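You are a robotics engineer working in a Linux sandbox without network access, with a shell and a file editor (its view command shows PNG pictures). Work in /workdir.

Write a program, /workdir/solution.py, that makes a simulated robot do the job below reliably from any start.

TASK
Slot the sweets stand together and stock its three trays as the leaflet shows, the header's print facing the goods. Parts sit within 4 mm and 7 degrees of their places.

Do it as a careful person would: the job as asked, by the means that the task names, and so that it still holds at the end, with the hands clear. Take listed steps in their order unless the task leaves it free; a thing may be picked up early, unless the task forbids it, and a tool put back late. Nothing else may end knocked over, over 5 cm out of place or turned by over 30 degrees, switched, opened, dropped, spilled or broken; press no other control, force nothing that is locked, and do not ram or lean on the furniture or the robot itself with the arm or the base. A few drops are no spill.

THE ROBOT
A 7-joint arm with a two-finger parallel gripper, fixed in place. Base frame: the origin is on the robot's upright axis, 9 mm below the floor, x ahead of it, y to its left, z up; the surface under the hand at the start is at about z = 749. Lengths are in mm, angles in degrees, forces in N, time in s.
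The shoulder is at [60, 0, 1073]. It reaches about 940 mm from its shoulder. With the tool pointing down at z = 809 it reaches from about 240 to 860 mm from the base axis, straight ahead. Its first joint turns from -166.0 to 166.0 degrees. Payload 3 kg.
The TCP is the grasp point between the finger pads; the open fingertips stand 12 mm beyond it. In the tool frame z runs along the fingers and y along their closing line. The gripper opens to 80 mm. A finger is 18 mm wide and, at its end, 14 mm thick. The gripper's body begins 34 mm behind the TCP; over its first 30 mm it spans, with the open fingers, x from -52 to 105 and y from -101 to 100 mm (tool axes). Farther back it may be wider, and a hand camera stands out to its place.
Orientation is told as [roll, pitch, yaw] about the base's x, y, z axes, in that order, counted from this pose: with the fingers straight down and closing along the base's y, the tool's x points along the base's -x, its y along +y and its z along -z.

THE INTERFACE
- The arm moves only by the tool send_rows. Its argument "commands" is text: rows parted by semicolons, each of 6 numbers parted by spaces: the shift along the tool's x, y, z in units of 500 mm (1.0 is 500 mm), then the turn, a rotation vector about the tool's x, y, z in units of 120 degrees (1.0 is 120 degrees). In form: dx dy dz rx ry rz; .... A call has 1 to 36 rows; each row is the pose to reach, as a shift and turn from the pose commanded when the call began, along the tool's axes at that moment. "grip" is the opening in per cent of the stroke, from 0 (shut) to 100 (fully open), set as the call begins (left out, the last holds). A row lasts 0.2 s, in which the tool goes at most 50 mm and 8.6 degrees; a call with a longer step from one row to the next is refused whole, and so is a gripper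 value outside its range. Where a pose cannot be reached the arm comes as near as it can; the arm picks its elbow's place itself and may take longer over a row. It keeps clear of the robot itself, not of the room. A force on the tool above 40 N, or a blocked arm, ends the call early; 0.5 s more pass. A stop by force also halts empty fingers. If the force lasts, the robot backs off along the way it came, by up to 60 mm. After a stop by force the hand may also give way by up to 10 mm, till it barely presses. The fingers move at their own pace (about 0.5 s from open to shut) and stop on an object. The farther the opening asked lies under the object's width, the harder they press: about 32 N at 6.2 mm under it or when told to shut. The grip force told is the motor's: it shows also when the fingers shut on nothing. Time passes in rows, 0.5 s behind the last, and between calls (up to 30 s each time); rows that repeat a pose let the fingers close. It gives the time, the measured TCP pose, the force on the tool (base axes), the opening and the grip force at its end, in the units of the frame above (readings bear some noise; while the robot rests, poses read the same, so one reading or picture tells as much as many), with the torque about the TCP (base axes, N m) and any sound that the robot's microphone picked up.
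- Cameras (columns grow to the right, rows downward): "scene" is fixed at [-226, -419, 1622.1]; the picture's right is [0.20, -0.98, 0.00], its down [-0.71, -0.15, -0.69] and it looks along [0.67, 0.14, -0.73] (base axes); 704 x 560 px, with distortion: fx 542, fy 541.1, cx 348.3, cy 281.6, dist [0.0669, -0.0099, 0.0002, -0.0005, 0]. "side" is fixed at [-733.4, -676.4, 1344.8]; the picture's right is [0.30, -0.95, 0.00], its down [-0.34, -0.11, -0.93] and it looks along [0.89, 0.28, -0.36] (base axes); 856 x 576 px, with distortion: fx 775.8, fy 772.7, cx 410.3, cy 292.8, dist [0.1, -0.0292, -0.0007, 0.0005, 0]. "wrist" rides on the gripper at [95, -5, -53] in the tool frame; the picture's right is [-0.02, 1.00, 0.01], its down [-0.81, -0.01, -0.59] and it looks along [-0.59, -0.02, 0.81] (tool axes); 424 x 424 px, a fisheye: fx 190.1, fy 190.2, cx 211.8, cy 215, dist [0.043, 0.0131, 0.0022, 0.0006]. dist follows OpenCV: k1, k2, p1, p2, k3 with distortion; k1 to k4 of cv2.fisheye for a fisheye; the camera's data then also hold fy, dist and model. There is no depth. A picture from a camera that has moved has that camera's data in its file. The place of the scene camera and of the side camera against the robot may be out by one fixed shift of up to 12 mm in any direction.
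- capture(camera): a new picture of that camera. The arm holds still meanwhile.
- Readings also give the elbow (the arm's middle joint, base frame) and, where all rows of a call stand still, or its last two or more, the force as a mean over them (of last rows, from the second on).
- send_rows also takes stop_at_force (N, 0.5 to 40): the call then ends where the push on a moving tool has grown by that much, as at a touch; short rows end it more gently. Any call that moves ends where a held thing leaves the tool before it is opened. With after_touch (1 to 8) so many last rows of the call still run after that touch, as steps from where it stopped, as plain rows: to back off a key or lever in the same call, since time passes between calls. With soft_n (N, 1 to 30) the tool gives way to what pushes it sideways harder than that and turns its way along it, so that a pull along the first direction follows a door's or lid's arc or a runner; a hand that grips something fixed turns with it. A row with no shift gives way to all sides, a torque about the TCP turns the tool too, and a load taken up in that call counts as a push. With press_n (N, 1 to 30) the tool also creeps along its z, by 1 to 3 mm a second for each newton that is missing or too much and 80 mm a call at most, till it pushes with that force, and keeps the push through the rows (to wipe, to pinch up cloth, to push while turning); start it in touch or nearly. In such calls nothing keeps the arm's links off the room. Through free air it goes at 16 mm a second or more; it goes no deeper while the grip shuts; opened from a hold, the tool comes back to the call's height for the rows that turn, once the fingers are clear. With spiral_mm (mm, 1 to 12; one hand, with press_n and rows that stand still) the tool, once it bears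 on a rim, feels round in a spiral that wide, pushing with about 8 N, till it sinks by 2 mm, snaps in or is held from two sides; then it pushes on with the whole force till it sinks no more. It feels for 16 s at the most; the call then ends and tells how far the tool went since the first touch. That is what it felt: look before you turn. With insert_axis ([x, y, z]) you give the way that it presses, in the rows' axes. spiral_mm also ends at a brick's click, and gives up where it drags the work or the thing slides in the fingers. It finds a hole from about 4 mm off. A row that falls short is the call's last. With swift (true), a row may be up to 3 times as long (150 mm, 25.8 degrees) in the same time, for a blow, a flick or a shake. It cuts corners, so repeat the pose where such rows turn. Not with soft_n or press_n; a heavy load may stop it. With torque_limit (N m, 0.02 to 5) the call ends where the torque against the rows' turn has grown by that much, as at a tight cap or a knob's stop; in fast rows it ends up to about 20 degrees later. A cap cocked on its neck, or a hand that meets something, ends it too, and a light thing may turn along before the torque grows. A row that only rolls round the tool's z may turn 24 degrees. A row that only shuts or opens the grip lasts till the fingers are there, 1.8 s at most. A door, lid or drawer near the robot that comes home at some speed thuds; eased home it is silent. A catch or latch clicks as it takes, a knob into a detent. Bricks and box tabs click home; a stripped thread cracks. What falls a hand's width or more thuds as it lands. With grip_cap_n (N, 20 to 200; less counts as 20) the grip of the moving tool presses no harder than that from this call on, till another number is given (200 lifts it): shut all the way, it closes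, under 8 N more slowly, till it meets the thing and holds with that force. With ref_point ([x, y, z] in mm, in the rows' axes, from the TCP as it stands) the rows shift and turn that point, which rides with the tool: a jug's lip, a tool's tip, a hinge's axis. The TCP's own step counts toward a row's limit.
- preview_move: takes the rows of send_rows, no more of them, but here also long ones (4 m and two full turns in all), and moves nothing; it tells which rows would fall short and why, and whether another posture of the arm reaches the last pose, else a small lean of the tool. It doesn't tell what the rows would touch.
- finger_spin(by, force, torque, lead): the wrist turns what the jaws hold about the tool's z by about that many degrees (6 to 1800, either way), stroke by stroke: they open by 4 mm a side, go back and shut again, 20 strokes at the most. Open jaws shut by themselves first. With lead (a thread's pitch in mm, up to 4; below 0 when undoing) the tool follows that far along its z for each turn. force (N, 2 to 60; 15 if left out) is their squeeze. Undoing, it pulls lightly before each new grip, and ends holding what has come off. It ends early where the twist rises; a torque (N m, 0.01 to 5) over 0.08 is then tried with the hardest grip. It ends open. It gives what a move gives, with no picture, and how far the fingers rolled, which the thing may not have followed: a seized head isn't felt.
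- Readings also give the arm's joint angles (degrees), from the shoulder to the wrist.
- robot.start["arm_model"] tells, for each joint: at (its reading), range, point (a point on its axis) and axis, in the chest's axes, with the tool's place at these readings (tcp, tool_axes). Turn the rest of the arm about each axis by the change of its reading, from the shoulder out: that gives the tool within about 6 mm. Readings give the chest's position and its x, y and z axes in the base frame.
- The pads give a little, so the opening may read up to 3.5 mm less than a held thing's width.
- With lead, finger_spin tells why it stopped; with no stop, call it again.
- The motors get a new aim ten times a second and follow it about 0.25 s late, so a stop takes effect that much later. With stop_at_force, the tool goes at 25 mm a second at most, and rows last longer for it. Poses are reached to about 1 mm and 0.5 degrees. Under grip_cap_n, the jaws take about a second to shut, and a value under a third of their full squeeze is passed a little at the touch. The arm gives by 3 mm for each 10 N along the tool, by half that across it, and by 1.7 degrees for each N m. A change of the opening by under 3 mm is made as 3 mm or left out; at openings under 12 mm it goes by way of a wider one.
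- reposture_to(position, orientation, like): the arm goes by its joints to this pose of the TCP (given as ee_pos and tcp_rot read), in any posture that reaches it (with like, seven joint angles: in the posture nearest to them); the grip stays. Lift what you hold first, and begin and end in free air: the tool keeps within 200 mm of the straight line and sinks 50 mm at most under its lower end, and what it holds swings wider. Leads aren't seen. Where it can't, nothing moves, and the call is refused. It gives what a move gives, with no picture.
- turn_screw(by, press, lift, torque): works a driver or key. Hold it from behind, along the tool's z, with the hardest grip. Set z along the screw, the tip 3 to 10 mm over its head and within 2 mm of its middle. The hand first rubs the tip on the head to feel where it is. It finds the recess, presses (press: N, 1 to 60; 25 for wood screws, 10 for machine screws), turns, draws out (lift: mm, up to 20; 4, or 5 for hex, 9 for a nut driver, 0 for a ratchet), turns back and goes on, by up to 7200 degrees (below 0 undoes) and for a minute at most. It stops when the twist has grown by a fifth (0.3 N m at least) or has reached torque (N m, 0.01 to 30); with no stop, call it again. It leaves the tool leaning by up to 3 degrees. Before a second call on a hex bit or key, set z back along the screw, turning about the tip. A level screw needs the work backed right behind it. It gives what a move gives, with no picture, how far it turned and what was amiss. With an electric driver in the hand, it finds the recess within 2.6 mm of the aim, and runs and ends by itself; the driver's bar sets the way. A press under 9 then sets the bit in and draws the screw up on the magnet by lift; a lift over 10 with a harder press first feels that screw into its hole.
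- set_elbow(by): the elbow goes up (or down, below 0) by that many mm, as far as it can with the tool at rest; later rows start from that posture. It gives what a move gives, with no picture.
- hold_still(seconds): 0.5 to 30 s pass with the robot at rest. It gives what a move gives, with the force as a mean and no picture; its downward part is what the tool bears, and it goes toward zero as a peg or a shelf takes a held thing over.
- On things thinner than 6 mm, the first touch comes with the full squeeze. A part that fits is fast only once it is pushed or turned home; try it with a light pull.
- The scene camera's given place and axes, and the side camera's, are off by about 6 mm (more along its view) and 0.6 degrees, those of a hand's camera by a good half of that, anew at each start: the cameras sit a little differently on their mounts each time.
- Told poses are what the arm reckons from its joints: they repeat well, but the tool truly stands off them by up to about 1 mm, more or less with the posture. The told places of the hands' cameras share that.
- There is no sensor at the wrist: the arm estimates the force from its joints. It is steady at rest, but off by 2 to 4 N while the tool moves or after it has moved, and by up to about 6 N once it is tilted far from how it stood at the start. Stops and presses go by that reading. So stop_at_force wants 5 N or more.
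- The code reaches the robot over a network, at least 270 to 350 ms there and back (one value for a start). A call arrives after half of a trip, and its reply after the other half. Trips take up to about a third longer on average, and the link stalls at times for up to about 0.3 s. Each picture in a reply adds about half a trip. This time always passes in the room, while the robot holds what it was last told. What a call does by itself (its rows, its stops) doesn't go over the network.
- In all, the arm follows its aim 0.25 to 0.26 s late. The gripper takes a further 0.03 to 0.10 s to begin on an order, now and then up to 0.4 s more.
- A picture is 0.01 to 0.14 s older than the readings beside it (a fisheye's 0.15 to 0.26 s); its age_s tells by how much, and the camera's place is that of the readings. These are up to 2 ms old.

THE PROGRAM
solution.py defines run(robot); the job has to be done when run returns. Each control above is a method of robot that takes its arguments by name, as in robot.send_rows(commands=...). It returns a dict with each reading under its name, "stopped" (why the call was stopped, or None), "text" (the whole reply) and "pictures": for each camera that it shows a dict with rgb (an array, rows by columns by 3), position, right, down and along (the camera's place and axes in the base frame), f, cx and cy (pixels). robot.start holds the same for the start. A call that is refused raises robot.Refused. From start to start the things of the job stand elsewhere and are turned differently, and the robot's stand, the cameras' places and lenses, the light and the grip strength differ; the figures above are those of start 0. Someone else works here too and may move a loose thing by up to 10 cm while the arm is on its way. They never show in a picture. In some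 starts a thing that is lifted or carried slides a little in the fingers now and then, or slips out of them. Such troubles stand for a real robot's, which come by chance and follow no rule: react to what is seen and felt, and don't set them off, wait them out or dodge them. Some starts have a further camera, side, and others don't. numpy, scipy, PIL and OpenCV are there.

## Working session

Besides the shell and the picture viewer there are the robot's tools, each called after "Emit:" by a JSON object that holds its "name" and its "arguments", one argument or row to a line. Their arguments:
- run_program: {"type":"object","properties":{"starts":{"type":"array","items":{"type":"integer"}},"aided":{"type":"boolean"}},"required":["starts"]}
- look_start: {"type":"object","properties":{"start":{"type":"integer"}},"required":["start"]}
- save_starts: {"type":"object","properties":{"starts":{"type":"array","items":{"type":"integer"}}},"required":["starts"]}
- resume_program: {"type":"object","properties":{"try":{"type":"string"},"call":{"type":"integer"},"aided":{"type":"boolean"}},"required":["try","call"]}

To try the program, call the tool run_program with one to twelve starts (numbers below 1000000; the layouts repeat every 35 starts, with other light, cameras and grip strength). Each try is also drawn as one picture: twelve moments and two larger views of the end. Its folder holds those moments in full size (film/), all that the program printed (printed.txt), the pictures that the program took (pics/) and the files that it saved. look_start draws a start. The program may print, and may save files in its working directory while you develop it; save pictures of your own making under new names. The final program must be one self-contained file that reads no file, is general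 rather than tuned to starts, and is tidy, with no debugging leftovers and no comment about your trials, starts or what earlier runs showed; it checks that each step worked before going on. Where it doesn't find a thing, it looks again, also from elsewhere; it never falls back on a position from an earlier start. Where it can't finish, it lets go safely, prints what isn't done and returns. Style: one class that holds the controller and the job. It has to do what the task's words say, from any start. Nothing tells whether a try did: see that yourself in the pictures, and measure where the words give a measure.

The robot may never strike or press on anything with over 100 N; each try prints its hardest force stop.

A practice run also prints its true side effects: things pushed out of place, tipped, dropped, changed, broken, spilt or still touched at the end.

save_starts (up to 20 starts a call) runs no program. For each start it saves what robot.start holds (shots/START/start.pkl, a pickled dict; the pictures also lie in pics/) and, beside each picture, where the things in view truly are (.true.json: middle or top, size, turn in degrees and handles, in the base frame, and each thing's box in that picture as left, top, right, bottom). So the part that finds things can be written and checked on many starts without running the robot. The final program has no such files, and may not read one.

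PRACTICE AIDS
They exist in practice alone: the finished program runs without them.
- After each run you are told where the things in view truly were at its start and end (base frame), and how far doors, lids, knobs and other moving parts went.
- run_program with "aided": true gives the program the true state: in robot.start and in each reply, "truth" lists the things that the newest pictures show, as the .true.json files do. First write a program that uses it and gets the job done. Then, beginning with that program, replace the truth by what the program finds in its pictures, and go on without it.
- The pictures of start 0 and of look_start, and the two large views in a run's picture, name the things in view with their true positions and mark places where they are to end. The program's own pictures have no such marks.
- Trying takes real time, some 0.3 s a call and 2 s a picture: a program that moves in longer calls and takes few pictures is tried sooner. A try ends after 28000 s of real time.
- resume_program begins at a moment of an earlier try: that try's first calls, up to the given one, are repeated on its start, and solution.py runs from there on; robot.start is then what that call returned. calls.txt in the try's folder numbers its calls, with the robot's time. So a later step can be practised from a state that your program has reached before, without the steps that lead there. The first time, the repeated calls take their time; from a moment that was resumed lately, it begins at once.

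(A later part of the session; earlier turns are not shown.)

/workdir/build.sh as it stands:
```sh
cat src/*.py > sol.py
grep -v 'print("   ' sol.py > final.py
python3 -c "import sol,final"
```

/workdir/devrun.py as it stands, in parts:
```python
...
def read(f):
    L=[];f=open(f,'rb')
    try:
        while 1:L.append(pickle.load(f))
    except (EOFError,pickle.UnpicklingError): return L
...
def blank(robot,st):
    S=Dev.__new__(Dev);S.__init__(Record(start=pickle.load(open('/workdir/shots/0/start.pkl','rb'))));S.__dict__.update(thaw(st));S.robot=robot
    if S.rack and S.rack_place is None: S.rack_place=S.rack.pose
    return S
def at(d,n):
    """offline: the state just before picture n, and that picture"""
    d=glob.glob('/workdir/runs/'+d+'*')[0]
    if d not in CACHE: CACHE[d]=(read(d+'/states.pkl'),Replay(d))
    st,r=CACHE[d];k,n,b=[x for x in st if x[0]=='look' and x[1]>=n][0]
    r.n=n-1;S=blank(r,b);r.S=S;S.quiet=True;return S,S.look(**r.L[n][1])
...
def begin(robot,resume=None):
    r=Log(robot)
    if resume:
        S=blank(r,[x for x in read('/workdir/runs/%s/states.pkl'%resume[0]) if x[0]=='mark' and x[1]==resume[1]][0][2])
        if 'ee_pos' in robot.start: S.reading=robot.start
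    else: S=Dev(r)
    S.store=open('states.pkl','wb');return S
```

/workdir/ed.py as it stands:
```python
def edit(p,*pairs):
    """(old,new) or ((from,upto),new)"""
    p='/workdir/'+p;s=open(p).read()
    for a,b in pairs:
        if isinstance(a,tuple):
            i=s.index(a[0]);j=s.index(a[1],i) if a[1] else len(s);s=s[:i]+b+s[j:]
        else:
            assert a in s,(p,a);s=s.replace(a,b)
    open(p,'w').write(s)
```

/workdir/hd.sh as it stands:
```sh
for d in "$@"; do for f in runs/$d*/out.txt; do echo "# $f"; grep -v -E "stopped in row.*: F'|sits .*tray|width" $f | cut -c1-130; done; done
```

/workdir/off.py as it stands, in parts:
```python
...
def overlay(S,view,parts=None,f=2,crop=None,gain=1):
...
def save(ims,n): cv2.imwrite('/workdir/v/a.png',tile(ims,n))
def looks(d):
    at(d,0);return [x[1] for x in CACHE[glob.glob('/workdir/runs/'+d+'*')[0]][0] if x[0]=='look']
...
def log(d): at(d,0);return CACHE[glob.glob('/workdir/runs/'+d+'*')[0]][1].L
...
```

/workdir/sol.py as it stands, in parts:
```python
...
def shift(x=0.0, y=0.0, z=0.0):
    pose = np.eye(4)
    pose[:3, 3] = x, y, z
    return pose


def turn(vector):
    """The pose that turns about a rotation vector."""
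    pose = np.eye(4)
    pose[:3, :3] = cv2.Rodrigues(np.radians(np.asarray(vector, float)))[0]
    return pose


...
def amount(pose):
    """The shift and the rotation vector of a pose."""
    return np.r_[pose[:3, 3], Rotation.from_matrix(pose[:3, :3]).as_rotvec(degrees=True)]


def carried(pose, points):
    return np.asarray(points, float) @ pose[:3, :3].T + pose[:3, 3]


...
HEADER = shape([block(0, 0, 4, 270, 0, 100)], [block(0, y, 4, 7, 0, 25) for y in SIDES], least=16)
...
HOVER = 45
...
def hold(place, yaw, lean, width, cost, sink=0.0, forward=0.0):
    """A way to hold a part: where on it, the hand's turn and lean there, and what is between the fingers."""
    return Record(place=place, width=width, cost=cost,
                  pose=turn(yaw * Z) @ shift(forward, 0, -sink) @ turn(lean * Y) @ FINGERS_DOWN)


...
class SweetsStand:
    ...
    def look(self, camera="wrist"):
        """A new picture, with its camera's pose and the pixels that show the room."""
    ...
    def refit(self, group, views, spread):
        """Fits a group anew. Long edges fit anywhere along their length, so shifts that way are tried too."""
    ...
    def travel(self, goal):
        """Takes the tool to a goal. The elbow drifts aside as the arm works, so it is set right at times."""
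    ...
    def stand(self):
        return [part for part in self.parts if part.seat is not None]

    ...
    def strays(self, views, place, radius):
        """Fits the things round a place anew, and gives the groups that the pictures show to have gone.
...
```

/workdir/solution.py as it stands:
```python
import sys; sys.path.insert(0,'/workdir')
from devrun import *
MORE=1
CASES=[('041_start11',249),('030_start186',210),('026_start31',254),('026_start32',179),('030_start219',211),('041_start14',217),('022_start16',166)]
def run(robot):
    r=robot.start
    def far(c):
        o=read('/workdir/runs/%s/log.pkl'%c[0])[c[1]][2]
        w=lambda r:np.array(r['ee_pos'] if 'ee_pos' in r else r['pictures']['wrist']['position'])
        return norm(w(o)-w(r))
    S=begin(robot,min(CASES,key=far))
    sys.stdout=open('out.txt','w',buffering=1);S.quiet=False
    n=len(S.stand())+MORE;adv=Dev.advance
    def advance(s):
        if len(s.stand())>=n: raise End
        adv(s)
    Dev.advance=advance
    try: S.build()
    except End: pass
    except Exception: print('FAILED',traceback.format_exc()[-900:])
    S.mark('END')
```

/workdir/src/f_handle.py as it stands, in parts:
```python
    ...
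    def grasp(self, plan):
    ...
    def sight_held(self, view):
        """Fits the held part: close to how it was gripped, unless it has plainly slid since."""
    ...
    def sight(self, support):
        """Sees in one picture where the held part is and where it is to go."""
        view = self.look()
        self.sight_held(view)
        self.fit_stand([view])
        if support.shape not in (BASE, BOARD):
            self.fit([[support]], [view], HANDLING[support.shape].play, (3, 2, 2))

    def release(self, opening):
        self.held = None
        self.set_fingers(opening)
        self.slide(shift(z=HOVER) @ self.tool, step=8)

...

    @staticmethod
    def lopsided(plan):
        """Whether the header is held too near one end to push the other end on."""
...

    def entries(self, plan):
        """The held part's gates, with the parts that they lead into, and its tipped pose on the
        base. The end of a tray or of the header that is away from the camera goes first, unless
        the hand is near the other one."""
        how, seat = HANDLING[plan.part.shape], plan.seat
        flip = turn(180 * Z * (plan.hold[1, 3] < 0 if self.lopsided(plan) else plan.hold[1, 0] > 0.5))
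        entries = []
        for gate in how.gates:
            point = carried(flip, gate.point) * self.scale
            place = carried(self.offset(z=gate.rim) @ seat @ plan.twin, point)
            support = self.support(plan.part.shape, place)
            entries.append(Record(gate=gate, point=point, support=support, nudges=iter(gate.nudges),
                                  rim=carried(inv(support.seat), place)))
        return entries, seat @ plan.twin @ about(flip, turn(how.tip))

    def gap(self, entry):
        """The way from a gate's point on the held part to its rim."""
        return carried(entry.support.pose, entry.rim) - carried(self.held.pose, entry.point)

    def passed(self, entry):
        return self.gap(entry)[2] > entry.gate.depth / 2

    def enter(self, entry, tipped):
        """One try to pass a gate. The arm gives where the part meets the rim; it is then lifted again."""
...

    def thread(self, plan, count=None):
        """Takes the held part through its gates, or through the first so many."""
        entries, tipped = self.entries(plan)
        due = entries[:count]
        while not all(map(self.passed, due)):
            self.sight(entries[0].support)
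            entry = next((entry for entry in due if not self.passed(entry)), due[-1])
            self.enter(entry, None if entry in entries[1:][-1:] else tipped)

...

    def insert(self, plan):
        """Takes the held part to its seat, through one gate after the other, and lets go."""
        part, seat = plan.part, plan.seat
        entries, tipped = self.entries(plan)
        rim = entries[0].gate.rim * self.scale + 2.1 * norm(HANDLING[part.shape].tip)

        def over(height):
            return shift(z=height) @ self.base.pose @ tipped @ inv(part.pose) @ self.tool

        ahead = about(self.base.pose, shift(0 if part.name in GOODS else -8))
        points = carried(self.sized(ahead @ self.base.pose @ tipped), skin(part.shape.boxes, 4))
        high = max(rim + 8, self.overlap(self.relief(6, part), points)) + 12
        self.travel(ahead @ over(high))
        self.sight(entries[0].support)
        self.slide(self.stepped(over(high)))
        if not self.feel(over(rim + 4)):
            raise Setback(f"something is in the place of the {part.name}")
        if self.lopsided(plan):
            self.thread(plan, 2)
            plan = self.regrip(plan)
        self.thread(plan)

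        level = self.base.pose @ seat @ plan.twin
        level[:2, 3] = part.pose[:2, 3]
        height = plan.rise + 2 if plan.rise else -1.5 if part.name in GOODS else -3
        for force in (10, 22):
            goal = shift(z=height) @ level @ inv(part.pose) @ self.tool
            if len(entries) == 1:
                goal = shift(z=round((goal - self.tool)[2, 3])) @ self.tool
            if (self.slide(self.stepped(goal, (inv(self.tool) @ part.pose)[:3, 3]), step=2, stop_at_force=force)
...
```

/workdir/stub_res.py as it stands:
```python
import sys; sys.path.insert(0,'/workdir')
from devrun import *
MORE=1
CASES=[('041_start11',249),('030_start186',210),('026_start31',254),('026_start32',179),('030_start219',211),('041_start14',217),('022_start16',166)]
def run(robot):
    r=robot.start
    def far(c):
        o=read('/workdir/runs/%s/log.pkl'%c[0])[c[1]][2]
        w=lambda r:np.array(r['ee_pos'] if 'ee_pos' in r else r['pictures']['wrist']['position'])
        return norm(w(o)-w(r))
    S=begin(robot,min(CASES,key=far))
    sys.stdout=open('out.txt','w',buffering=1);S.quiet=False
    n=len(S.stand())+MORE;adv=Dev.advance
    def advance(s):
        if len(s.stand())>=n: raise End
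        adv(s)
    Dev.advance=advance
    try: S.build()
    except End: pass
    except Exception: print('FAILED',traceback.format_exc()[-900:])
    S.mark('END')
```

```bash
cd /workdir && cp -r src /tmp/src_046 && python3 - <<'E'
from ed import edit
edit('src/f_handle.py',
(('''    @staticmethod
    def lopsided(plan):''','    def entries(self, plan):'),''),
('''        flip = turn(180 * Z * (plan.hold[1, 3] < 0 if self.lopsided(plan) else plan.hold[1, 0] > 0.5))
''','''        lopsided = plan.part.shape is HEADER and abs(plan.hold[1, 3]) > 15
        flip = turn(180 * Z * (plan.hold[1, 3] < 0 if lopsided else plan.hold[1, 0] > 0.5))
'''),
('''base. The end of a tray or of the header that is away from the camera goes first, unless
        the hand is near the other one."""''','''base. Of a tray, the end away from the camera goes first; of the header, which turns easily
        in the fingers, the end nearer to them."""'''),
(('    def thread(self, plan, count=None):','    def insert(self, plan):'),
'''    def thread(self, plan, entries, tipped):
        """Takes the held part through its gates. The header may turn in the fingers where it meets a rim."""
        part = plan.part
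        while not all(map(self.passed, entries)):
            self.sight(entries[0].support)
            entry = next((entry for entry in entries if not self.passed(entry)), entries[-1])
            if entry in entries[2:] and norm(amount(self.grip @ plan.hold)[2:]) > 8:
                self.regrip(plan, entries)
            steady = entry in entries[1:][-1:] and norm(amount(inv(self.base.pose @ tipped) @ part.pose)[3]) < 1
            self.enter(entry, None if steady else tipped)
            if entry in entries[3:] and self.passed(entry):
                self.sight_held(self.look())

    def regrip(self, plan, entries):
        """Lets the header sink onto the posts, round which its notches are, and takes it anew."""
        part = plan.part
        sunk = shift(z=min(0, *[self.gap(entry)[2] for entry in entries])) @ part.pose
        if better := self.plan(part, self.base.pose @ plan.seat, sunk):
            self.release(plan.opening)
            part.pose, plan.hold = sunk, better.hold
            self.travel(shift(z=HOVER) @ sunk @ plan.hold)
            self.grasp(plan)
            self.sight(entries[0].support)

'''),
('''        if self.lopsided(plan):
            self.thread(plan, 2)
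            plan = self.regrip(plan)
        self.thread(plan)
''','''        self.thread(plan, entries, tipped)
'''))
E
sh build.sh; cp stub_res.py solution.py; grep -h "== header" runs/030_start185/out.txt runs/030_start190/out.txt runs/026_start26/out.txt runs/026_start33/out.txt runs/041_start5/out.txt runs/041_start27/out.txt
```

```text
== header @204 t=487 cpu=89
== header @227 t=520 cpu=85
== header @202 t=454 cpu=72
== header @200 t=442 cpu=68
== header @282 t=680 cpu=138
== header @256 t=610 cpu=117
```

Emit:
{"name": "resume_program", "arguments": {
  "try": "041_start11",
  "call": 249,
  "aided": true
}}

```text
start 11: the program ran to its end; ended at 657 s after 33 calls; force stops 0; side effects: none; picture: runs/047_start11/film.png
truly, at the start (base frame, mm): side board middle [230.0, 793.0, 825.0], turned 46.0 degrees; side board middle [254.0, 818.0, 825.0], turned 46.0 degrees; white stand tray middle [34.0, 590.0, 742.0], turned -36.0 degrees; mint gum pack middle [532.0, 618.0, 761.0], turned 63.0 degrees; mint gum pack middle [811.0, 217.0, 761.0], turned 122.0 degrees; lemon drop pack middle [562.0, 399.0, 761.0], turned -105.0 degrees; cherry drop pack middle [558.0, 103.0, 761.0], turned 170.0 degrees; cherry drop pack middle [337.0, 370.0, 761.0], turned -89.0 degrees; black stand tray middle [141.0, 733.0, 742.0], turned -28.0 degrees; hazelnut tube middle [630.0, 240.0, 769.0], turned 87.0 degrees; peanut tube middle [724.0, 390.0, 769.0], turned -139.0 degrees; raisin tube middle [684.0, 126.0, 769.0], turned 166.0 degrees; peanut tube middle [765.0, 323.0, 769.0], turned -140.0 degrees; hazelnut tube middle [653.0, 73.0, 769.0], turned -85.0 degrees; brown stand tray middle [49.0, 688.0, 742.0], turned 147.0 degrees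; rose delight pack middle [535.0, 273.0, 768.0], turned -144.0 degrees
truly, at the end (base frame, mm): side board middle [494.0, 455.0, 824.0], turned -41.0 degrees; side board middle [313.0, 614.0, 824.0], turned -41.0 degrees; white stand tray middle [362.0, 486.0, 771.0], turned -41.0 degrees; mint gum pack middle [488.0, 172.0, 761.0], turned 90.0 degrees; mint gum pack middle [811.0, 217.0, 761.0], turned 122.0 degrees; lemon drop pack middle [562.0, 399.0, 761.0], turned -105.0 degrees; cherry drop pack middle [558.0, 103.0, 761.0], turned 170.0 degrees; cherry drop pack middle [337.0, 370.0, 761.0], turned -89.0 degrees; black stand tray middle [395.0, 524.0, 801.0], turned -41.0 degrees; hazelnut tube middle [630.0, 240.0, 769.0], turned 87.0 degrees; peanut tube middle [724.0, 390.0, 769.0], turned -139.0 degrees; raisin tube middle [684.0, 126.0, 769.0], turned 166.0 degrees; peanut tube middle [765.0, 323.0, 769.0], turned -140.0 degrees; hazelnut tube middle [653.0, 73.0, 769.0], turned -85.0 degrees; brown stand tray middle [428.0, 562.0, 831.0], turned 139.0 degrees; rose delight pack middle [535.0, 273.0, 768.0], turned -144.0 degrees
```

```bash
cd /workdir && sh hd.sh 047
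```

```text
# runs/047_start11/out.txt
== header @0 t=578 cpu=2
   plan header cost 28.1 open 18/10 rise 0.0 [0.0, 88.7, 89.7, 0.0, -12.0, -90.0] [811.0, 68.0, -247.0, 11.0, -5.0, 68.0]
   gate [122   0] [0. 0.] True [ 0.3  0.4 -4.3] 3.9
   gate [-122    0] [0. 0.] True [ 0.1  0.  -5.6] 5.2
   gate [122  25] [0. 0.] True [-0.1  0.6 -3.8] 6.4
   gate [-122   25] [0. 0.] True [ 0.4  1.1 -6.5] 5.2
   off [ 0.1 -0.9  1.7 -0.9  0.1  0.1] [1.3, -3.7, 11.2]
   sits header [1.02 0.49] [-0.1  1.  -0. ] [0. 0.]
   print 0.38 0.0
== END @33 t=656 cpu=11
```

```bash
cd /workdir && sed -i "s/('022_start16',166)\]/('022_start16',166),('030_start185',204),('030_start190',227),('026_start26',202),('026_start33',200),('041_start5',282),('041_start27',256)]/" stub_res.py && cp stub_res.py solution.py
```

```text
(no output)
```

Emit:
{"name": "resume_program", "arguments": {
  "try": "026_start31",
  "call": 254
}}

```text
start 31: the program ran to its end; ended at 2038 s after 481 calls; force stops 1, the hardest at 65 N; side effects: st mint1 on the floor; st raisin2 on the floor; st hazel4 on the floor; st rose3 on the floor; st sign is still touched; st foot hangs over the edge; picture: runs/048_start31/film.png
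truly, at the start (base frame, mm): side board middle [788.0, 433.0, 837.0], turned -1.0 degrees; side board middle [823.0, 432.0, 837.0], turned -1.0 degrees; white stand tray middle [672.0, 542.0, 753.0], turned -78.0 degrees; mint gum pack middle [646.0, -148.0, 773.0], turned 133.0 degrees; mint gum pack middle [662.0, -63.0, 773.0], turned -36.0 degrees; lemon drop pack middle [489.0, 30.0, 773.0], turned -154.0 degrees; cherry drop pack middle [852.0, -52.0, 773.0], turned 101.0 degrees; cherry drop pack middle [416.0, 279.0, 773.0], turned -37.0 degrees; black stand tray middle [505.0, 535.0, 753.0], turned -80.0 degrees; hazelnut tube middle [724.0, -164.0, 781.0], turned 68.0 degrees; peanut tube middle [700.0, -290.0, 781.0], turned -154.0 degrees; raisin tube middle [560.0, -62.0, 781.0], turned -106.0 degrees; peanut tube middle [441.0, 100.0, 781.0], turned 147.0 degrees; hazelnut tube middle [465.0, -142.0, 781.0], turned -101.0 degrees; brown stand tray middle [432.0, 467.0, 753.0], turned -80.0 degrees; rose delight pack middle [851.0, 68.0, 780.0], turned -5.0 degrees
truly, at the end (base frame, mm): side board middle [373.0, -133.0, 836.0], turned 165.0 degrees; side board middle [608.0, -197.0, 836.0], turned 165.0 degrees; white stand tray middle [510.0, -102.0, 783.0], turned 165.0 degrees; mint gum pack middle [603.0, -309.0, 773.0], turned 165.0 degrees; mint gum pack middle [275.0, -124.0, 23.0], turned -57.0 degrees; lemon drop pack middle [485.0, 33.0, 773.0], turned -146.0 degrees; cherry drop pack middle [646.0, -287.0, 773.0], turned -5.0 degrees; cherry drop pack middle [390.0, 274.0, 773.0], turned -70.0 degrees; black stand tray middle [495.0, -151.0, 813.0], turned 165.0 degrees; hazelnut tube middle [726.0, -173.0, 781.0], turned 77.0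 degrees; peanut tube middle [700.0, -290.0, 781.0], turned -154.0 degrees; raisin tube middle [259.0, -247.0, 20.0], turned 144.0 degrees; peanut tube middle [441.0, 100.0, 781.0], turned 147.0 degrees; hazelnut tube middle [261.0, -67.0, 19.0], turned 134.0 degrees; brown stand tray middle [481.0, -202.0, 843.0], turned 165.0 degrees; rose delight pack middle [552.0, -311.0, 780.0], turned 139.0 degrees
```

Emit:
{"name": "resume_program", "arguments": {
  "try": "030_start185",
  "call": 204
}}

```text
start 185: the program ran to its end; ended at 1946 s after 499 calls; force stops 0; side effects: none; picture: runs/049_start185/film.png
truly, at the start (base frame, mm): side board middle [703.0, 552.0, 825.0], turned 12.0 degrees; side board middle [735.0, 559.0, 825.0], turned 12.0 degrees; white stand tray middle [410.0, 540.0, 747.0], turned -90.0 degrees; mint gum pack middle [560.0, -180.0, 765.0], turned 156.0 degrees; mint gum pack middle [731.0, -59.0, 765.0], turned -160.0 degrees; lemon drop pack middle [783.0, 126.0, 765.0], turned -91.0 degrees; cherry drop pack middle [636.0, -307.0, 765.0], turned 167.0 degrees; cherry drop pack middle [789.0, -101.0, 765.0], turned 105.0 degrees; black stand tray middle [306.0, 527.0, 747.0], turned -81.0 degrees; hazelnut tube middle [717.0, 334.0, 772.0], turned -175.0 degrees; peanut tube middle [756.0, -196.0, 772.0], turned 48.0 degrees; raisin tube middle [777.0, 61.0, 772.0], turned 1.0 degrees; peanut tube middle [600.0, -118.0, 772.0], turned 83.0 degrees; hazelnut tube middle [542.0, -42.0, 772.0], turned -134.0 degrees; brown stand tray middle [522.0, 586.0, 747.0], turned -81.0 degrees; rose delight pack middle [486.0, 22.0, 772.0], turned 117.0 degrees
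truly, at the end (base frame, mm): side board middle [570.0, 129.0, 824.0], turned -85.0 degrees; side board middle [551.0, 356.0, 824.0], turned -85.0 degrees; white stand tray middle [500.0, 238.0, 775.0], turned -85.0 degrees; mint gum pack middle [560.0, -180.0, 765.0], turned 156.0 degrees; mint gum pack middle [731.0, -59.0, 765.0], turned -160.0 degrees; lemon drop pack middle [783.0, 126.0, 765.0], turned -91.0 degrees; cherry drop pack middle [636.0, -307.0, 765.0], turned 167.0 degrees; cherry drop pack middle [789.0, -101.0, 765.0], turned 105.0 degrees; black stand tray middle [548.0, 241.0, 803.0], turned -85.0 degrees; hazelnut tube middle [717.0, 334.0, 772.0], turned -175.0 degrees; peanut tube middle [756.0, -196.0, 772.0], turned 48.0 degrees; raisin tube middle [777.0, 61.0, 772.0], turned 1.0 degrees; peanut tube middle [600.0, -118.0, 772.0], turned 83.0 degrees; hazelnut tube middle [542.0, -42.0, 772.0], turned -134.0 degrees; brown stand tray middle [596.0, 245.0, 830.0], turned -85.0 degrees; rose delight pack middle [486.0, 22.0, 772.0], turned 117.0 degrees
/workdir/sol.py:1231: RuntimeWarning: Mean of empty slice.
  print("   top", marked.mean().round(2), plain.mean().round(2), len(marked))
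  ret = ret.dtype.type(ret / rcount)
```

Emit:
{"name": "resume_program", "arguments": {
  "try": "026_start33",
  "call": 200
}}

```text
start 33: the program ran to its end; ended at 571 s after 55 calls; force stops 0; side effects: none; picture: runs/050_start33/film.png
truly, at the start (base frame, mm): side board middle [721.0, 367.0, 836.0], turned 169.0 degrees; side board middle [755.0, 360.0, 836.0], turned 169.0 degrees; white stand tray middle [564.0, 462.0, 753.0], turned 75.0 degrees; mint gum pack middle [390.0, -369.0, 772.0], turned 125.0 degrees; mint gum pack middle [689.0, 62.0, 772.0], turned -55.0 degrees; lemon drop pack middle [312.0, -285.0, 772.0], turned -45.0 degrees; cherry drop pack middle [285.0, -194.0, 772.0], turned 74.0 degrees; cherry drop pack middle [296.0, -423.0, 772.0], turned -7.0 degrees; black stand tray middle [346.0, 371.0, 753.0], turned -101.0 degrees; hazelnut tube middle [434.0, -222.0, 780.0], turned -125.0 degrees; peanut tube middle [500.0, -190.0, 780.0], turned -30.0 degrees; raisin tube middle [381.0, -122.0, 780.0], turned 30.0 degrees; peanut tube middle [409.0, -279.0, 780.0], turned -32.0 degrees; hazelnut tube middle [350.0, -237.0, 780.0], turned 86.0 degrees; brown stand tray middle [472.0, 403.0, 753.0], turned 81.0 degrees; rose delight pack middle [610.0, -197.0, 779.0], turned 113.0 degrees
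truly, at the end (base frame, mm): side board middle [496.0, -39.0, 835.0], turned -81.0 degrees; side board middle [459.0, 196.0, 835.0], turned -81.0 degrees; white stand tray middle [414.0, 70.0, 782.0], turned 99.0 degrees; mint gum pack middle [390.0, -369.0, 772.0], turned 125.0 degrees; mint gum pack middle [689.0, 62.0, 772.0], turned -55.0 degrees; lemon drop pack middle [312.0, -285.0, 772.0], turned -45.0 degrees; cherry drop pack middle [285.0, -194.0, 772.0], turned 74.0 degrees; cherry drop pack middle [296.0, -423.0, 772.0], turned -7.0 degrees; black stand tray middle [464.0, 77.0, 812.0], turned -81.0 degrees; hazelnut tube middle [434.0, -222.0, 780.0], turned -125.0 degrees; peanut tube middle [500.0, -190.0, 780.0], turned -30.0 degrees; raisin tube middle [381.0, -122.0, 780.0], turned 30.0 degrees; peanut tube middle [409.0, -279.0, 780.0], turned -32.0 degrees; hazelnut tube middle [350.0, -237.0, 780.0], turned 86.0 degrees; brown stand tray middle [514.0, 85.0, 841.0], turned 99.0 degrees; rose delight pack middle [610.0, -197.0, 779.0], turned 113.0 degrees
```

Emit:
{"name": "resume_program", "arguments": {
  "try": "041_start27",
  "call": 256
}}

```text
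start 27: the program ran to its end; ended at 687 s after 33 calls; force stops 0; side effects: none; picture: runs/051_start27/film.png
truly, at the start (base frame, mm): side board middle [260.0, 762.0, 835.0], turned 64.0 degrees; side board middle [274.0, 791.0, 835.0], turned 64.0 degrees; white stand tray middle [166.0, 462.0, 757.0], turned 144.0 degrees; mint gum pack middle [651.0, 270.0, 775.0], turned -65.0 degrees; mint gum pack middle [660.0, 421.0, 775.0], turned -158.0 degrees; lemon drop pack middle [795.0, 207.0, 775.0], turned 176.0 degrees; cherry drop pack middle [614.0, 374.0, 775.0], turned -109.0 degrees; cherry drop pack middle [333.0, 336.0, 775.0], turned -175.0 degrees; black stand tray middle [65.0, 655.0, 757.0], turned 153.0 degrees; hazelnut tube middle [814.0, 352.0, 782.0], turned -133.0 degrees; peanut tube middle [576.0, 550.0, 782.0], turned -45.0 degrees; raisin tube middle [500.0, 343.0, 782.0], turned -57.0 degrees; peanut tube middle [424.0, 257.0, 782.0], turned 110.0 degrees; hazelnut tube middle [523.0, 210.0, 782.0], turned 21.0 degrees; brown stand tray middle [79.0, 768.0, 757.0], turned -30.0 degrees; rose delight pack middle [583.0, 270.0, 782.0], turned 115.0 degrees
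truly, at the end (base frame, mm): side board middle [496.0, 511.0, 834.0], turned -18.0 degrees; side board middle [282.0, 583.0, 834.0], turned -18.0 degrees; white stand tray middle [370.0, 489.0, 784.0], turned -18.0 degrees; mint gum pack middle [651.0, 270.0, 775.0], turned -65.0 degrees; mint gum pack middle [660.0, 421.0, 775.0], turned -158.0 degrees; lemon drop pack middle [795.0, 207.0, 775.0], turned 176.0 degrees; cherry drop pack middle [614.0, 374.0, 775.0], turned -109.0 degrees; cherry drop pack middle [333.0, 336.0, 775.0], turned -175.0 degrees; black stand tray middle [385.0, 534.0, 812.0], turned -18.0 degrees; hazelnut tube middle [814.0, 352.0, 782.0], turned -133.0 degrees; peanut tube middle [576.0, 550.0, 782.0], turned -45.0 degrees; raisin tube middle [500.0, 343.0, 782.0], turned -57.0 degrees; peanut tube middle [424.0, 257.0, 782.0], turned 110.0 degrees; hazelnut tube middle [523.0, 210.0, 782.0], turned 21.0 degrees; brown stand tray middle [400.0, 580.0, 840.0], turned -18.0 degrees; rose delight pack middle [583.0, 270.0, 782.0], turned 115.0 degrees
```

```bash
cd /workdir && sh hd.sh 048 049 050 051
```

```text
# runs/048_start31/out.txt
== header @0 t=583 cpu=3
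GONE [('rack', [683.0, 301.0])] 4
Setback: things have moved round the header
GONE [('rack', [683.0, 301.0])] 14
FOUND True []
== header @14 t=612 cpu=10
   plan header cost 19.1 open 18/10 rise 0.0 [0.0, 57.9, 87.8, 0.0, -20.0, -90.0] [836.0, 26.0, -244.0, 13.0, -15.0, 44.0]
   SLID 25 [-0.2, 0.5, -0.5, -0.0, -8.9, -0.1]
Setback: the stand has moved
GONE [('base', [554.0, 40.0]), ('pistachio pack', [329.0, -78.0]), ('pistachio pack', [455.0, -166.0]), ('hazelnut tube', [299.0, 
   top 0.41 0.43 18
FOUND False [('mint pack', [647.7, -151.0, 736.7, 0.0, 0.0, 45.1]), ('cherry pack', [656.0, -244.6, 736.7, 0.0, 0.0, 1.0]), ('rose
GONE [('base', [696.0, 184.0]), ('lemon pack', [386.0, -353.0]), ('hazelnut tube', [302.0, -268.0]), ('mint pack', [325.0, -333.0]
FOUND False [('pistachio pack', [547.6, -303.2, 736.7, 0.0, 0.0, 51.7]), ('cherry pack', [392.2, 274.3, 736.7, 0.0, 0.0, 18.9]), (
GONE [('base', [696.0, 184.0]), ('cherry pack', [656.0, -243.0])] 83
FOUND False [('hazelnut tube', [465.7, -140.7, 736.7, 0.0, 0.0, -0.0])]
Setback: the stand has moved
GONE [('base', [691.0, 185.0])] 96
  !98 [-1.0, 1.5, 1.1] ['stops so far: 1, the hardest at 65 N', 'stopped in row 9: the force on the tool passed its limit at 65 N 
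Setback: the arm did not get where it should
GONE [('mint pack', [648.0, -148.0]), ('rose pack', [581.0, -208.0]), ('hazelnut tube', [466.0, -141.0]), ('rose pack', [380.0, -1
FOUND False [('pistachio pack', [533.3, -327.4, 736.7, 0.0, 0.0, 44.1])]
GONE [('base', [691.0, 185.0])] 126
  !127 [0.0, 0.7, 1.0] ['out of reach, approached as far as the arm can: row 26 (row 26: the arm is stretched; short by 23.0 mm an
UNWIND [-9.1, 50.0, 17.5, 22.3, -15.6, 126.6, 2.1]
   top 0.23 0.24 9
FOUND False [('rose pack', [1002.6, -237.7, 770.4, -94.1, -18.1, -111.5])]
GONE [('base', [691.0, 185.0])] 157
FOUND False []
   SLID 160 [0.6, -0.0, 2.4, 0.0, -7.2, -0.1]
Setback: the stand has moved
GONE [('base', [687.0, 181.0])] 170
   top 0.49 0.4 18
   top 0.55 0.49 12
FOUND False [('rose pack', [633.4, -104.2, 762.7, 88.8, -2.8, -103.4]), ('cherry pack', [370.0, 281.8, 752.4, 98.2, 2.5, -149.5])]
GONE [('base', [687.0, 181.0]), ('rose pack', [633.0, -104.0]), ('cherry pack', [370.0, 282.0])] 210
FOUND False [('mint pack', [605.5, -297.2, 736.7, 0.0, 0.0, 75.6])]
GONE [('base', [687.0, 181.0])] 228
FOUND False []
   SLID 231 [0.0, -0.0, -0.2, 0.0, 1.4, 0.0]
Setback: the stand has moved
GONE [('base', [681.0, 182.0])] 241
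   top 0.53 0.36 18
   top 0.54 0.5 18
FOUND False [('rose pack', [532.2, -113.9, 762.3, 91.3, 2.2, -103.7]), ('cherry pack', [368.8, 282.5, 751.3, 99.5, 4.5, -150.6])]
GONE [('base', [681.0, 182.0]), ('pistachio pack', [556.0, -298.0]), ('rose pack', [532.0, -114.0]), ('cherry pack', [369.0, 283.0
FOUND False [('rose pack', [554.2, -311.1, 736.7, 0.0, 0.0, 50.0])]
GONE [('base', [681.0, 182.0]), ('mint pack', [608.0, -298.0])] 298
FOUND False [('mint pack', [605.9, -309.0, 736.7, 0.0, 0.0, 75.4])]
   SLID 301 [-0.0, 0.0, -0.3, 0.0, -1.8, -0.0]
Setback: the stand has moved
GONE [('base', [679.0, 187.0])] 311
   top 0.51 0.32 18
   top 0.55 0.49 17
FOUND False [('pistachio pack', [528.0, -110.6, 773.4, 85.9, -7.3, -107.5]), ('cherry pack', [366.0, 287.2, 747.6, 99.2, 2.6, -153
GONE [('base', [679.0, 187.0]), ('cherry pack', [366.0, 287.0])] 351
FOUND False []
GONE [('base', [679.0, 187.0])] 369
FOUND False []
Setback: the stand has moved
GONE [('base', [678.0, 188.0])] 382
   top 0.54 0.51 16
FOUND False [('cherry pack', [365.4, 286.5, 748.9, 97.4, 5.0, -154.4])]
GONE [('base', [678.0, 188.0]), ('cherry pack', [365.0, 287.0])] 411
FOUND False []
GONE [('base', [678.0, 188.0])] 429
FOUND False []
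Setback: the stand has moved
GONE [('base', [674.0, 197.0])] 442
FOUND False []
GONE [('base', [674.0, 197.0])] 460
FOUND False []
GONE [('base', [674.0, 197.0])] 478
FOUND False []
   SLID 481 [-0.0, -0.0, -0.3, 0.0, 2.7, 0.1]
Setback: the stand has moved
== END @481 t=2037 cpu=707
# runs/049_start185/out.txt
== header @0 t=487 cpu=4
GONE [('rack', [683.0, 301.0])] 4
Setback: things have moved round the header
GONE [('rack', [683.0, 301.0])] 14
FOUND True []
== header @14 t=517 cpu=11
GONE [('rack', [712.0, 541.0])] 18
Setback: things have moved round the header
GONE [('rack', [712.0, 541.0])] 28
FOUND True []
GONE [('base', [552.0, 37.0]), ('pistachio pack', [329.0, -78.0]), ('pistachio pack', [455.0, -166.0]), ('lemon pack', [386.0, -35
FOUND False [('raisin tube', [781.6, 62.3, 736.7, 0.0, 0.0, 0.0])]
   fallen [('mint pack', np.float64(0.81)), ('mint pack', np.float64(0.84)), ('lemon pack', np.float64(0.89)), ('cherry pack', np.
GONE [('base', [552.0, 37.0]), ('hazelnut tube', [299.0, 4.0]), ('cherry pack', [317.0, 59.0])] 83
   top 0.33 nan 6
FOUND False [('rose pack', [510.8, -19.0, 780.0, 85.2, 1.2, -151.1])]
   fallen [('pistachio pack', np.float64(0.81)), ('pistachio pack', np.float64(0.8))]
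ASIDE cherry pack False
ASIDE rose pack False
== header @112 t=810 cpu=187
GONE [('rack', [709.0, 532.0])] 116
Setback: things have moved round the header
   top 0.26 0.25 27
FOUND False [('pistachio pack', [499.5, 277.9, 766.8, 90.7, -6.6, -175.4])]
   fallen []
GONE [('base', [552.0, 37.0]), ('mint pack', [561.0, -174.0]), ('rose pack', [396.0, 237.0]), ('cherry pack', [784.0, -96.0]), ('m
FOUND False []
   fallen [('mint pack', np.float64(0.84)), ('mint pack', np.float64(0.83))]
GONE [('base', [552.0, 37.0])] 212
   top 0.17 0.17 10
FOUND False [('rose pack', [1016.5, -664.8, 755.6, -43.6, 84.1, -49.2])]
   fallen [('hazelnut tube', np.float64(0.81)), ('hazelnut tube', np.float64(0.82)), ('hazelnut tube', np.float64(0.81)), ('hazeln
ASIDE rose pack False
== header @242 t=1190 cpu=354
GONE [('rack', [708.0, 531.0])] 246
Setback: things have moved round the header
FOUND False []
   fallen []
GONE [('base', [552.0, 37.0]), ('mint pack', [727.0, -55.0]), ('mint pack', [561.0, -173.0]), ('rose pack', [1017.0, -665.0])] 294
   top 0.31 0.27 9
FOUND False [('rose pack', [1051.2, -650.9, 760.7, 89.6, -0.1, -155.9])]
UNWIND [74.4, -17.3, -68.9, 125.6, -17.8, 62.1, -114.4]
   fallen [('mint pack', np.float64(0.82)), ('mint pack', np.float64(0.8)), ('cherry pack', np.float64(0.84))]
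GONE [('base', [552.0, 37.0]), ('rose pack', [1051.0, -651.0])] 344
FOUND False [('rose pack', [1007.5, -527.8, 736.7, 0.0, 0.0, 24.5])]
   fallen [('hazelnut tube', np.float64(0.81)), ('hazelnut tube', np.float64(0.81))]
ASIDE rose pack False
ASIDE cherry pack False
== header @364 t=1545 cpu=518
GONE [('rack', [708.0, 531.0])] 368
Setback: things have moved round the header
FOUND False []
   fallen []
GONE [('base', [552.0, 37.0]), ('cherry pack', [785.0, -96.0]), ('mint pack', [727.0, -55.0]), ('mint pack', [560.0, -173.0]), ('r
   top 0.19 0.19 9
   top 0.3 0.45 21
FOUND False [('rose pack', [1048.7, -685.8, 757.7, 5.0, 83.5, 118.4]), ('mint pack', [770.4, -46.1, 765.3, -86.1, 2.6, 108.7])]
   fallen [('mint pack', np.float64(0.84)), ('mint pack', np.float64(0.81))]
GONE [('base', [552.0, 37.0]), ('rose pack', [1049.0, -686.0]), ('mint pack', [770.0, -46.0])] 475
FOUND False [('mint pack', [726.0, -54.8, 736.7, 0.0, 0.0, 108.6])]
   fallen [('hazelnut tube', np.float64(0.8)), ('hazelnut tube', np.float64(0.8))]
ASIDE rose pack False
== header @495 t=1918 cpu=688
GONE [('rack', [708.0, 531.0])] 499
Setback: things have moved round the header
== END @499 t=1945 cpu=689
# runs/050_start33/out.txt
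== header @0 t=442 cpu=3
   plan header cost 10.2 open 18/10 rise 0.0 [0.0, 0.0, 88.8, 0.0, -12.0, -90.0] [812.0, 26.0, -236.0, 10.0, -7.0, 53.0]
   SLID 14 [0.1, 0.4, -1.1, 0.0, -0.3, 0.1]
   gate [122   0] [0. 0.] True [ 0.2 -0.6 -4.2] 2.2
   gate [-122    0] [0. 0.] True [ 0.4  0.3 -5.9] 1.0
   SLID 18 [-0.0, 0.0, -0.3, -0.0, -1.7, -0.0]
   gate [122  25] [0. 0.] True [-0.1 -0.3 -4.4] 1.0
   SLID 21 [-0.1, 0.0, -0.8, 0.0, -1.5, 0.1]
   gate [122  25] [0.  1.2] True [ 0.3  1.  -4. ] 2.4
   SLID 24 [0.6, -0.0, 6.1, 0.0, 3.4, 0.1]
   gate [-122   25] [0. 0.] True [ 0.6 -0.3 -4.7] 1.6
   SLID 27 [-0.9, -0.1, -6.2, -0.0, -1.8, -0.1]
   gate [-122   25] [0.  1.2] True [-0.6  0.4 -5.5] 0.8
   SLID 31 [0.0, 0.1, 0.1, 0.0, -1.2, 0.0]
   off [-0.6 -0.6  1.4  0.3 -0.1  0.1] [-1.9, -1.7, 9.4]
   sits header [1.04 0.5 ] [-0.4 -2.7 -0. ] [-0.  -0.1]
   print 0.37 0.0
   leant -2.7
Setback: things have moved round the header
FOUND True []
== END @55 t=571 cpu=18
# runs/051_start27/out.txt
== header @0 t=611 cpu=3
   plan header cost 11.1 open 18/10 rise 0.0 [0.0, 27.8, 84.3, 0.0, -12.0, -90.0] [804.0, 74.0, -237.0, 10.0, -6.0, 58.0]
   gate [122   0] [0. 0.] True [ 0.6  0.3 -3.6] 0.9
   gate [-122    0] [0. 0.] True [-0.7  0.  -6. ] 2.1
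   gate [122  25] [0. 0.] True [-0.1 -0.6 -3.9] 2.0
   gate [-122   25] [0. 0.] True [-0.2 -0.2 -5.4] 3.0
   SLID 24 [0.4, 0.6, 1.4, -0.0, 1.6, 0.1]
   off [-0.7  1.3 -1.8 -0.1  0.1 -0. ] [0.6, -0.2, 5.8]
   sits header [0.99 0.44] [-0.   1.3 -0. ] [ 0.  -0.2]
   print 0.55 0.0
== END @33 t=686 cpu=11
```

```bash
cd /workdir && python3 - <<'E'
from off import *
import stub_res
w=lambda r:np.array(r['ee_pos'] if 'ee_pos' in r else r['pictures']['wrist']['position'])
for d in ['048_start31','049_start185','045_start31']:
    r=read('runs/%s/log.pkl'%d)[0][2];print(d,w(r),'ee_pos' in r)
for c in stub_res.CASES:
    o=read('/workdir/runs/%s/log.pkl'%c[0])[c[1]];S=blank(None,[x for x in read('/workdir/runs/%s/states.pkl'%c[0]) if x[0]=='mark' and x[1]==c[1]][0][2])
    print(c,o[0],w(o[2]),S.base.pose[:2,3].round(),S.rack.pose[:2,3].round())
E
```

```text
048_start31 [ 674.5   59.1 1038.4] True
049_start185 [ 595.4  156.4 1026.7] True
045_start31 [ 674.5   59.4 1038.4] True
('041_start11', 249) capture [ 435.3  429.  1078.1] [404. 534.] [273. 789.]
('030_start186', 210) capture [ 428.1  427.6 1077.2] [403. 533.] [272. 787.]
('026_start31', 254) capture [ 586.8   63.5 1089.9] [646. 157.] [796. 417.]
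('026_start32', 179) capture [ 279.2  357.7 1074.5] [285. 468.] [239. 824.]
('030_start219', 211) capture [ 351.9  343.5 1090. ] [374. 455.] [318. 749.]
('041_start14', 217) capture [ 432.4  165.3 1084. ] [477. 271.] [517. 583.]
('022_start16', 166) capture [ 289.   408.  1078.4] [252. 513.] [154. 755.]
('030_start185', 204) capture [ 508.7  153.4 1079.3] [560. 244.] [707. 539.]
('030_start190', 227) capture [ 482.6  294.8 1072.1] [495. 399.] [480. 715.]
('026_start26', 202) capture [ 470.1  317.7 1080.3] [456. 423.] [448. 724.]
('026_start33', 200) capture [ 428.5  -21.7 1089.5] [479.  81.] [754. 360.]
('041_start5', 282) capture [ 620.7  125.8 1081.3] [552.  37.] [683. 301.]
('041_start27', 256) capture [ 461.   461.1 1088.6] [390. 548.] [243. 772.]
```

```bash
cd /workdir && python3 - <<'E'
from ed import edit
edit('stub_res.py',(('    def far(c):','    S=begin('),'''    def far(c):
        L=read('/workdir/runs/%s/log.pkl'%c[0])[:c[1]+1]
        return norm(np.subtract([x[2] for x in L if 'ee_pos' in x[2]][-1]['ee_pos'],r['ee_pos']))
    assert min(map(far,CASES))<3
'''))
E
python3 - <<'E'
from off import *
ims=[]
for d in ['050_start33','026_start30','022_start23']:
    L=looks(d)
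    import re
    t=open(glob.glob('runs/'+d+'/out.txt')[0]).read()
    n0=int(re.findall(r'== header @(\d+)',t)[0])
    for n in [x for x in L if x>n0][:14]:
        S,v=at(d,n);h=[p for p in S.parts if p.name=='header'][0]
        if S.held or abs(carried(inv(h.pose),S.eye(v)[:3,3])[0])>12: continue
        p0=h.pose;q=S.refit([h],[v],HANDLING[HEADER].rest)
        print(d,n,carried(inv(h.pose),S.eye(v)[:3,3]).round(),round(q,2),amount(inv(p0)@h.pose).round(1))
        if q<.6: ims.append(overlay(S,v,[h],f=2,crop=(130,0,300,424)));ims.append(overlay(S,v,[],f=2,crop=(130,0,300,424)))
save(ims[:6],6)
E
```

```text
050_start33 4 [  2. 106. 164.] 0.62 [-1.4  0.2 -0.  -0.  -0.   0. ]
050_start33 45 [ -1. -65. 186.] 0.94 [-0.  -3.2  0.   0.   0.2 -0. ]
050_start33 49 [  7. -82. 176.] 0.92 [-0.2 -0.9 -0.   0.   0.2 -0. ]
026_start30 193 [  6. -26. 186.] 0.54 [ 1.  -0.9 -0.   0.  -0.3 -0.4]
026_start30 208 [  1. -57. 186.] 0.97 [ 0.   0.5  0.   0.  -0.1 -0. ]
022_start23 173 [  9. 105. 180.] 0.46 [  1.4 -19.1  -0.    0.   -1.6   0.1]
022_start23 183 [  2.  87. 181.] 0.99 [-0.2 -0.2 -0.   0.   0.8  0. ]
```

View /workdir/v/a.png

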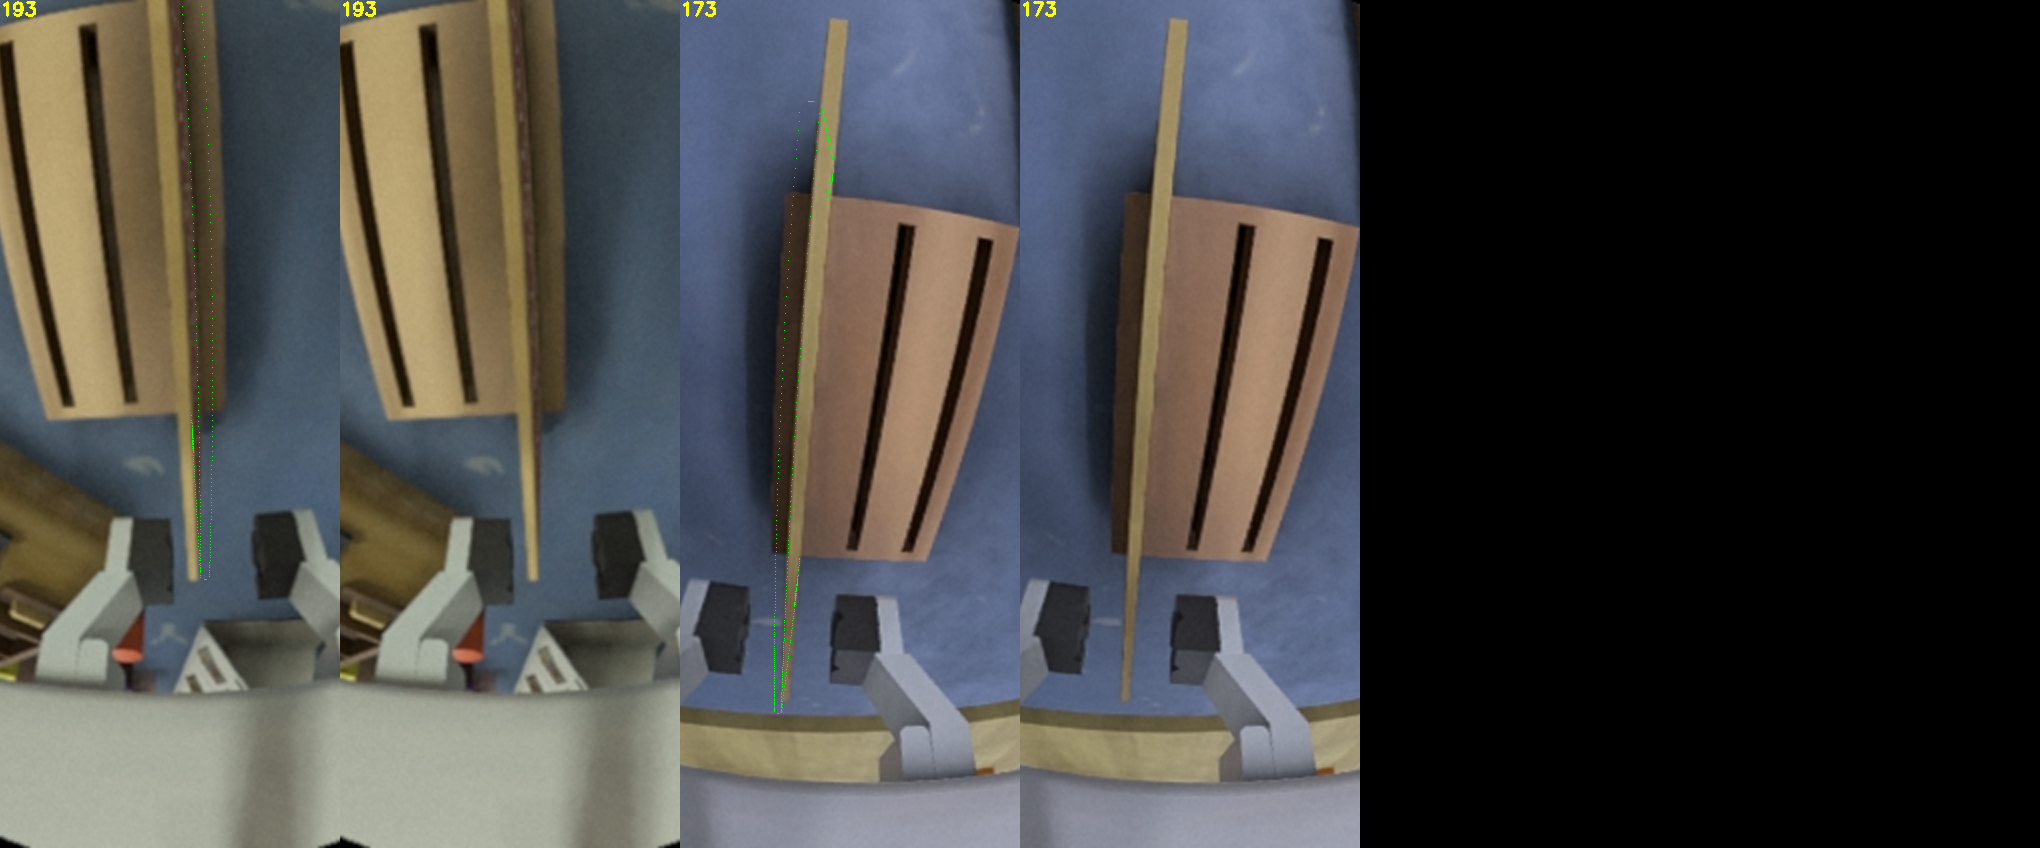

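```bash
cd /workdir && python3 - <<'E'
from off import *
ims=[]
for d,ns in [('050_start33',[x for x in looks('050_start33') if 34<x<48])]:
    for n in ns:
        S,v=at(d,n);h=[p for p in S.parts if p.name=='header'][0];b0=S.base.pose;p0=h.pose
        print(n,'hdr in base',amount(inv(S.base.pose)@h.pose).round(1),[amount(inv(S.base.pose)@p.pose).round(1)[[1,3]] for p in S.stand() if p.shape is BOARD])
        ims.append(overlay(S,v,f=2))
        g=S.strays([v],h.pose[:3,3],160);print('  base moved',amount(inv(b0)@S.base.pose).round(1))
        q=S.refit([h],[v],HANDLING[HEADER].rest)
        print('  ',round(q,2),amount(inv(p0)@h.pose).round(1))
save(ims[-2:],2)
E
grep -n -B12 -A22 "Setback: things have moved round the header" runs/041_start5/out.txt | cut -c1-150; grep -n "header" runs/041_start5/out.txt | tail
```

```text
38 hdr in base [ 74.1  -1.7 130.8   0.    0.    0. ] [array([119. ,   0.3]), array([-119.6,    0.4])]
  base moved [-1.5  0.6  0.   0.   0.   0.2]
   0.92 [-0.4  0.5 -0.  -0.   0.4  0.2]
41 hdr in base [ 74.1  -1.7 130.8   0.    0.    0. ] [array([119. ,   0.3]), array([-119.6,    0.4])]
  base moved [-1.3  0.7  0.   0.   0.   0.2]
   0.94 [-0.3  0.7 -0.   0.   0.4  0.2]
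45 hdr in base [ 74.7  -2.7 130.8  -0.   -0.1  -0.1] [array([118.6,   0.8]), array([-119.9,    0.6])]
  base moved [ 0.4 -0.1  0.   0.   0.  -0.1]
   0.92 [ 0.5  8.9 -0.  -0.  -0.1 -0. ]
74-   gate [122   0] [0. 0.] True [ 0.4 -0.6 -5.7] 0.7
75-   gate [-122    0] [0. 0.] True [ 0.1 -0.4 -5.1] 1.1
76-   gate [122  25] [0. 0.] True [ 0.5 -0.2 -5.4] 1.3
77-   gate [-122   25] [0. 0.] True [-0.2 -0.2 -5.6] 1.1
78-   off [-0.2  3.   0.9  0.6  0.   0.1] [-7.2, 0.8, 10.4]
79-   sits header [1.  0.5] [0.9 2.  0. ] [ 0.  -0.4]
80-   sits white tray [1.07 0.97] [-0.2  0.1  0. ] [ 0.  -0.1]
81-   sits black tray [0.96 0.86] [-0.4  0.3 -0. ] [-0. -0.]
82-   sits brown tray [0.98 0.66] [-0.3  0.9 -0. ] [0. 0.]
83-   print 0.37 0.0
84-   leant 2.0
85-   plan header cost 3.8 open 18/10 rise 0.0 [0.0, -28.9, 87.8, 0.0, 0.0, -90.0] [425.0, 9.0, -120.0, 0.0, 0.0, 79.0]
86:Setback: things have moved round the header
87-FOUND True []
88-== mint pack @328 t=791 cpu=152
89-   plan mint pack cost 5.2 open 18/10 rise 0.0 [0.0, 0.0, 43.2, 0.0, 8.0, 180.0] [426.0, -51.0, -293.0, -3.0, 7.0, 24.0]
90-   width 37.8 37.7 18.1
91-   SLID 338 [0.0, 0.2, -0.0, -0.0, -1.6, 0.0]
92-   gate [0 0] [0. 0.] True [ 0.2 -0.1 -4.2] 0.4
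93-   off [-1.2 -0.1  0.1 -0.   0.2  0.2] [-2.3, 0.1, 3.9]
94-   sits mint pack [0.81 0.9 ] [-1.  -0.1  2.5] [-0.3  2.6]
95-== mint pack @346 t=832 cpu=153
96-   plan mint pack cost 12.8 open 18/10 rise 3.3 [0.0, 0.0, 55.2, 0.0, 8.0, -90.0] [314.0, 27.0, -281.0, -3.0, 7.0, 24.0]
97-   width 20.6 20.4 17.5
98-LET GO mint pack 13 16 [-3.7, -12.4, 168.2]
99-Setback: let go
100-FOUND False []
101-   fallen [('mint pack', np.float64(0.91)), ('mint pack', np.float64(0.91))]
102-FOUND False []
103-   fallen [('mint pack', np.float64(0.89)), ('mint pack', np.float64(0.89))]
104-FOUND False []
105-   fallen [('mint pack', np.float64(0.89)), ('mint pack', np.float64(0.89))]
106-== mint pack @460 t=1095 cpu=225
107-   plan lemon pack cost 5.4 open 18/10 rise 0.0 [0.0, 0.0, 43.2, 0.0, 8.0, 180.0] [481.0, -47.0, -293.0, -5.0, 7.0, 35.0]
108-   width 37.8 37.7 17.5
71:== header @282 t=680 cpu=138
72:   plan header cost 3.4 open 18/10 rise 0.0 [0.0, -28.9, 87.8, 0.0, 0.0, -90.0] [736.0, 25.0, -244.0, 0.0, 0.0, 46.0]
79:   sits header [1.  0.5] [0.9 2.  0. ] [ 0.  -0.4]
85:   plan header cost 3.8 open 18/10 rise 0.0 [0.0, -28.9, 87.8, 0.0, 0.0, -90.0] [425.0, 9.0, -120.0, 0.0, 0.0, 79.0]
86:Setback: things have moved round the header
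206:   sits header [0.75 0.42] [ 0.6 -8.8 -0. ] [ 0.  -0.4]
253:Not done: header, mint pack, cherry pack, raisin tube, peanut tube, hazelnut tube, rose pack, pistachio pack, pistachio pack, rose pack
```

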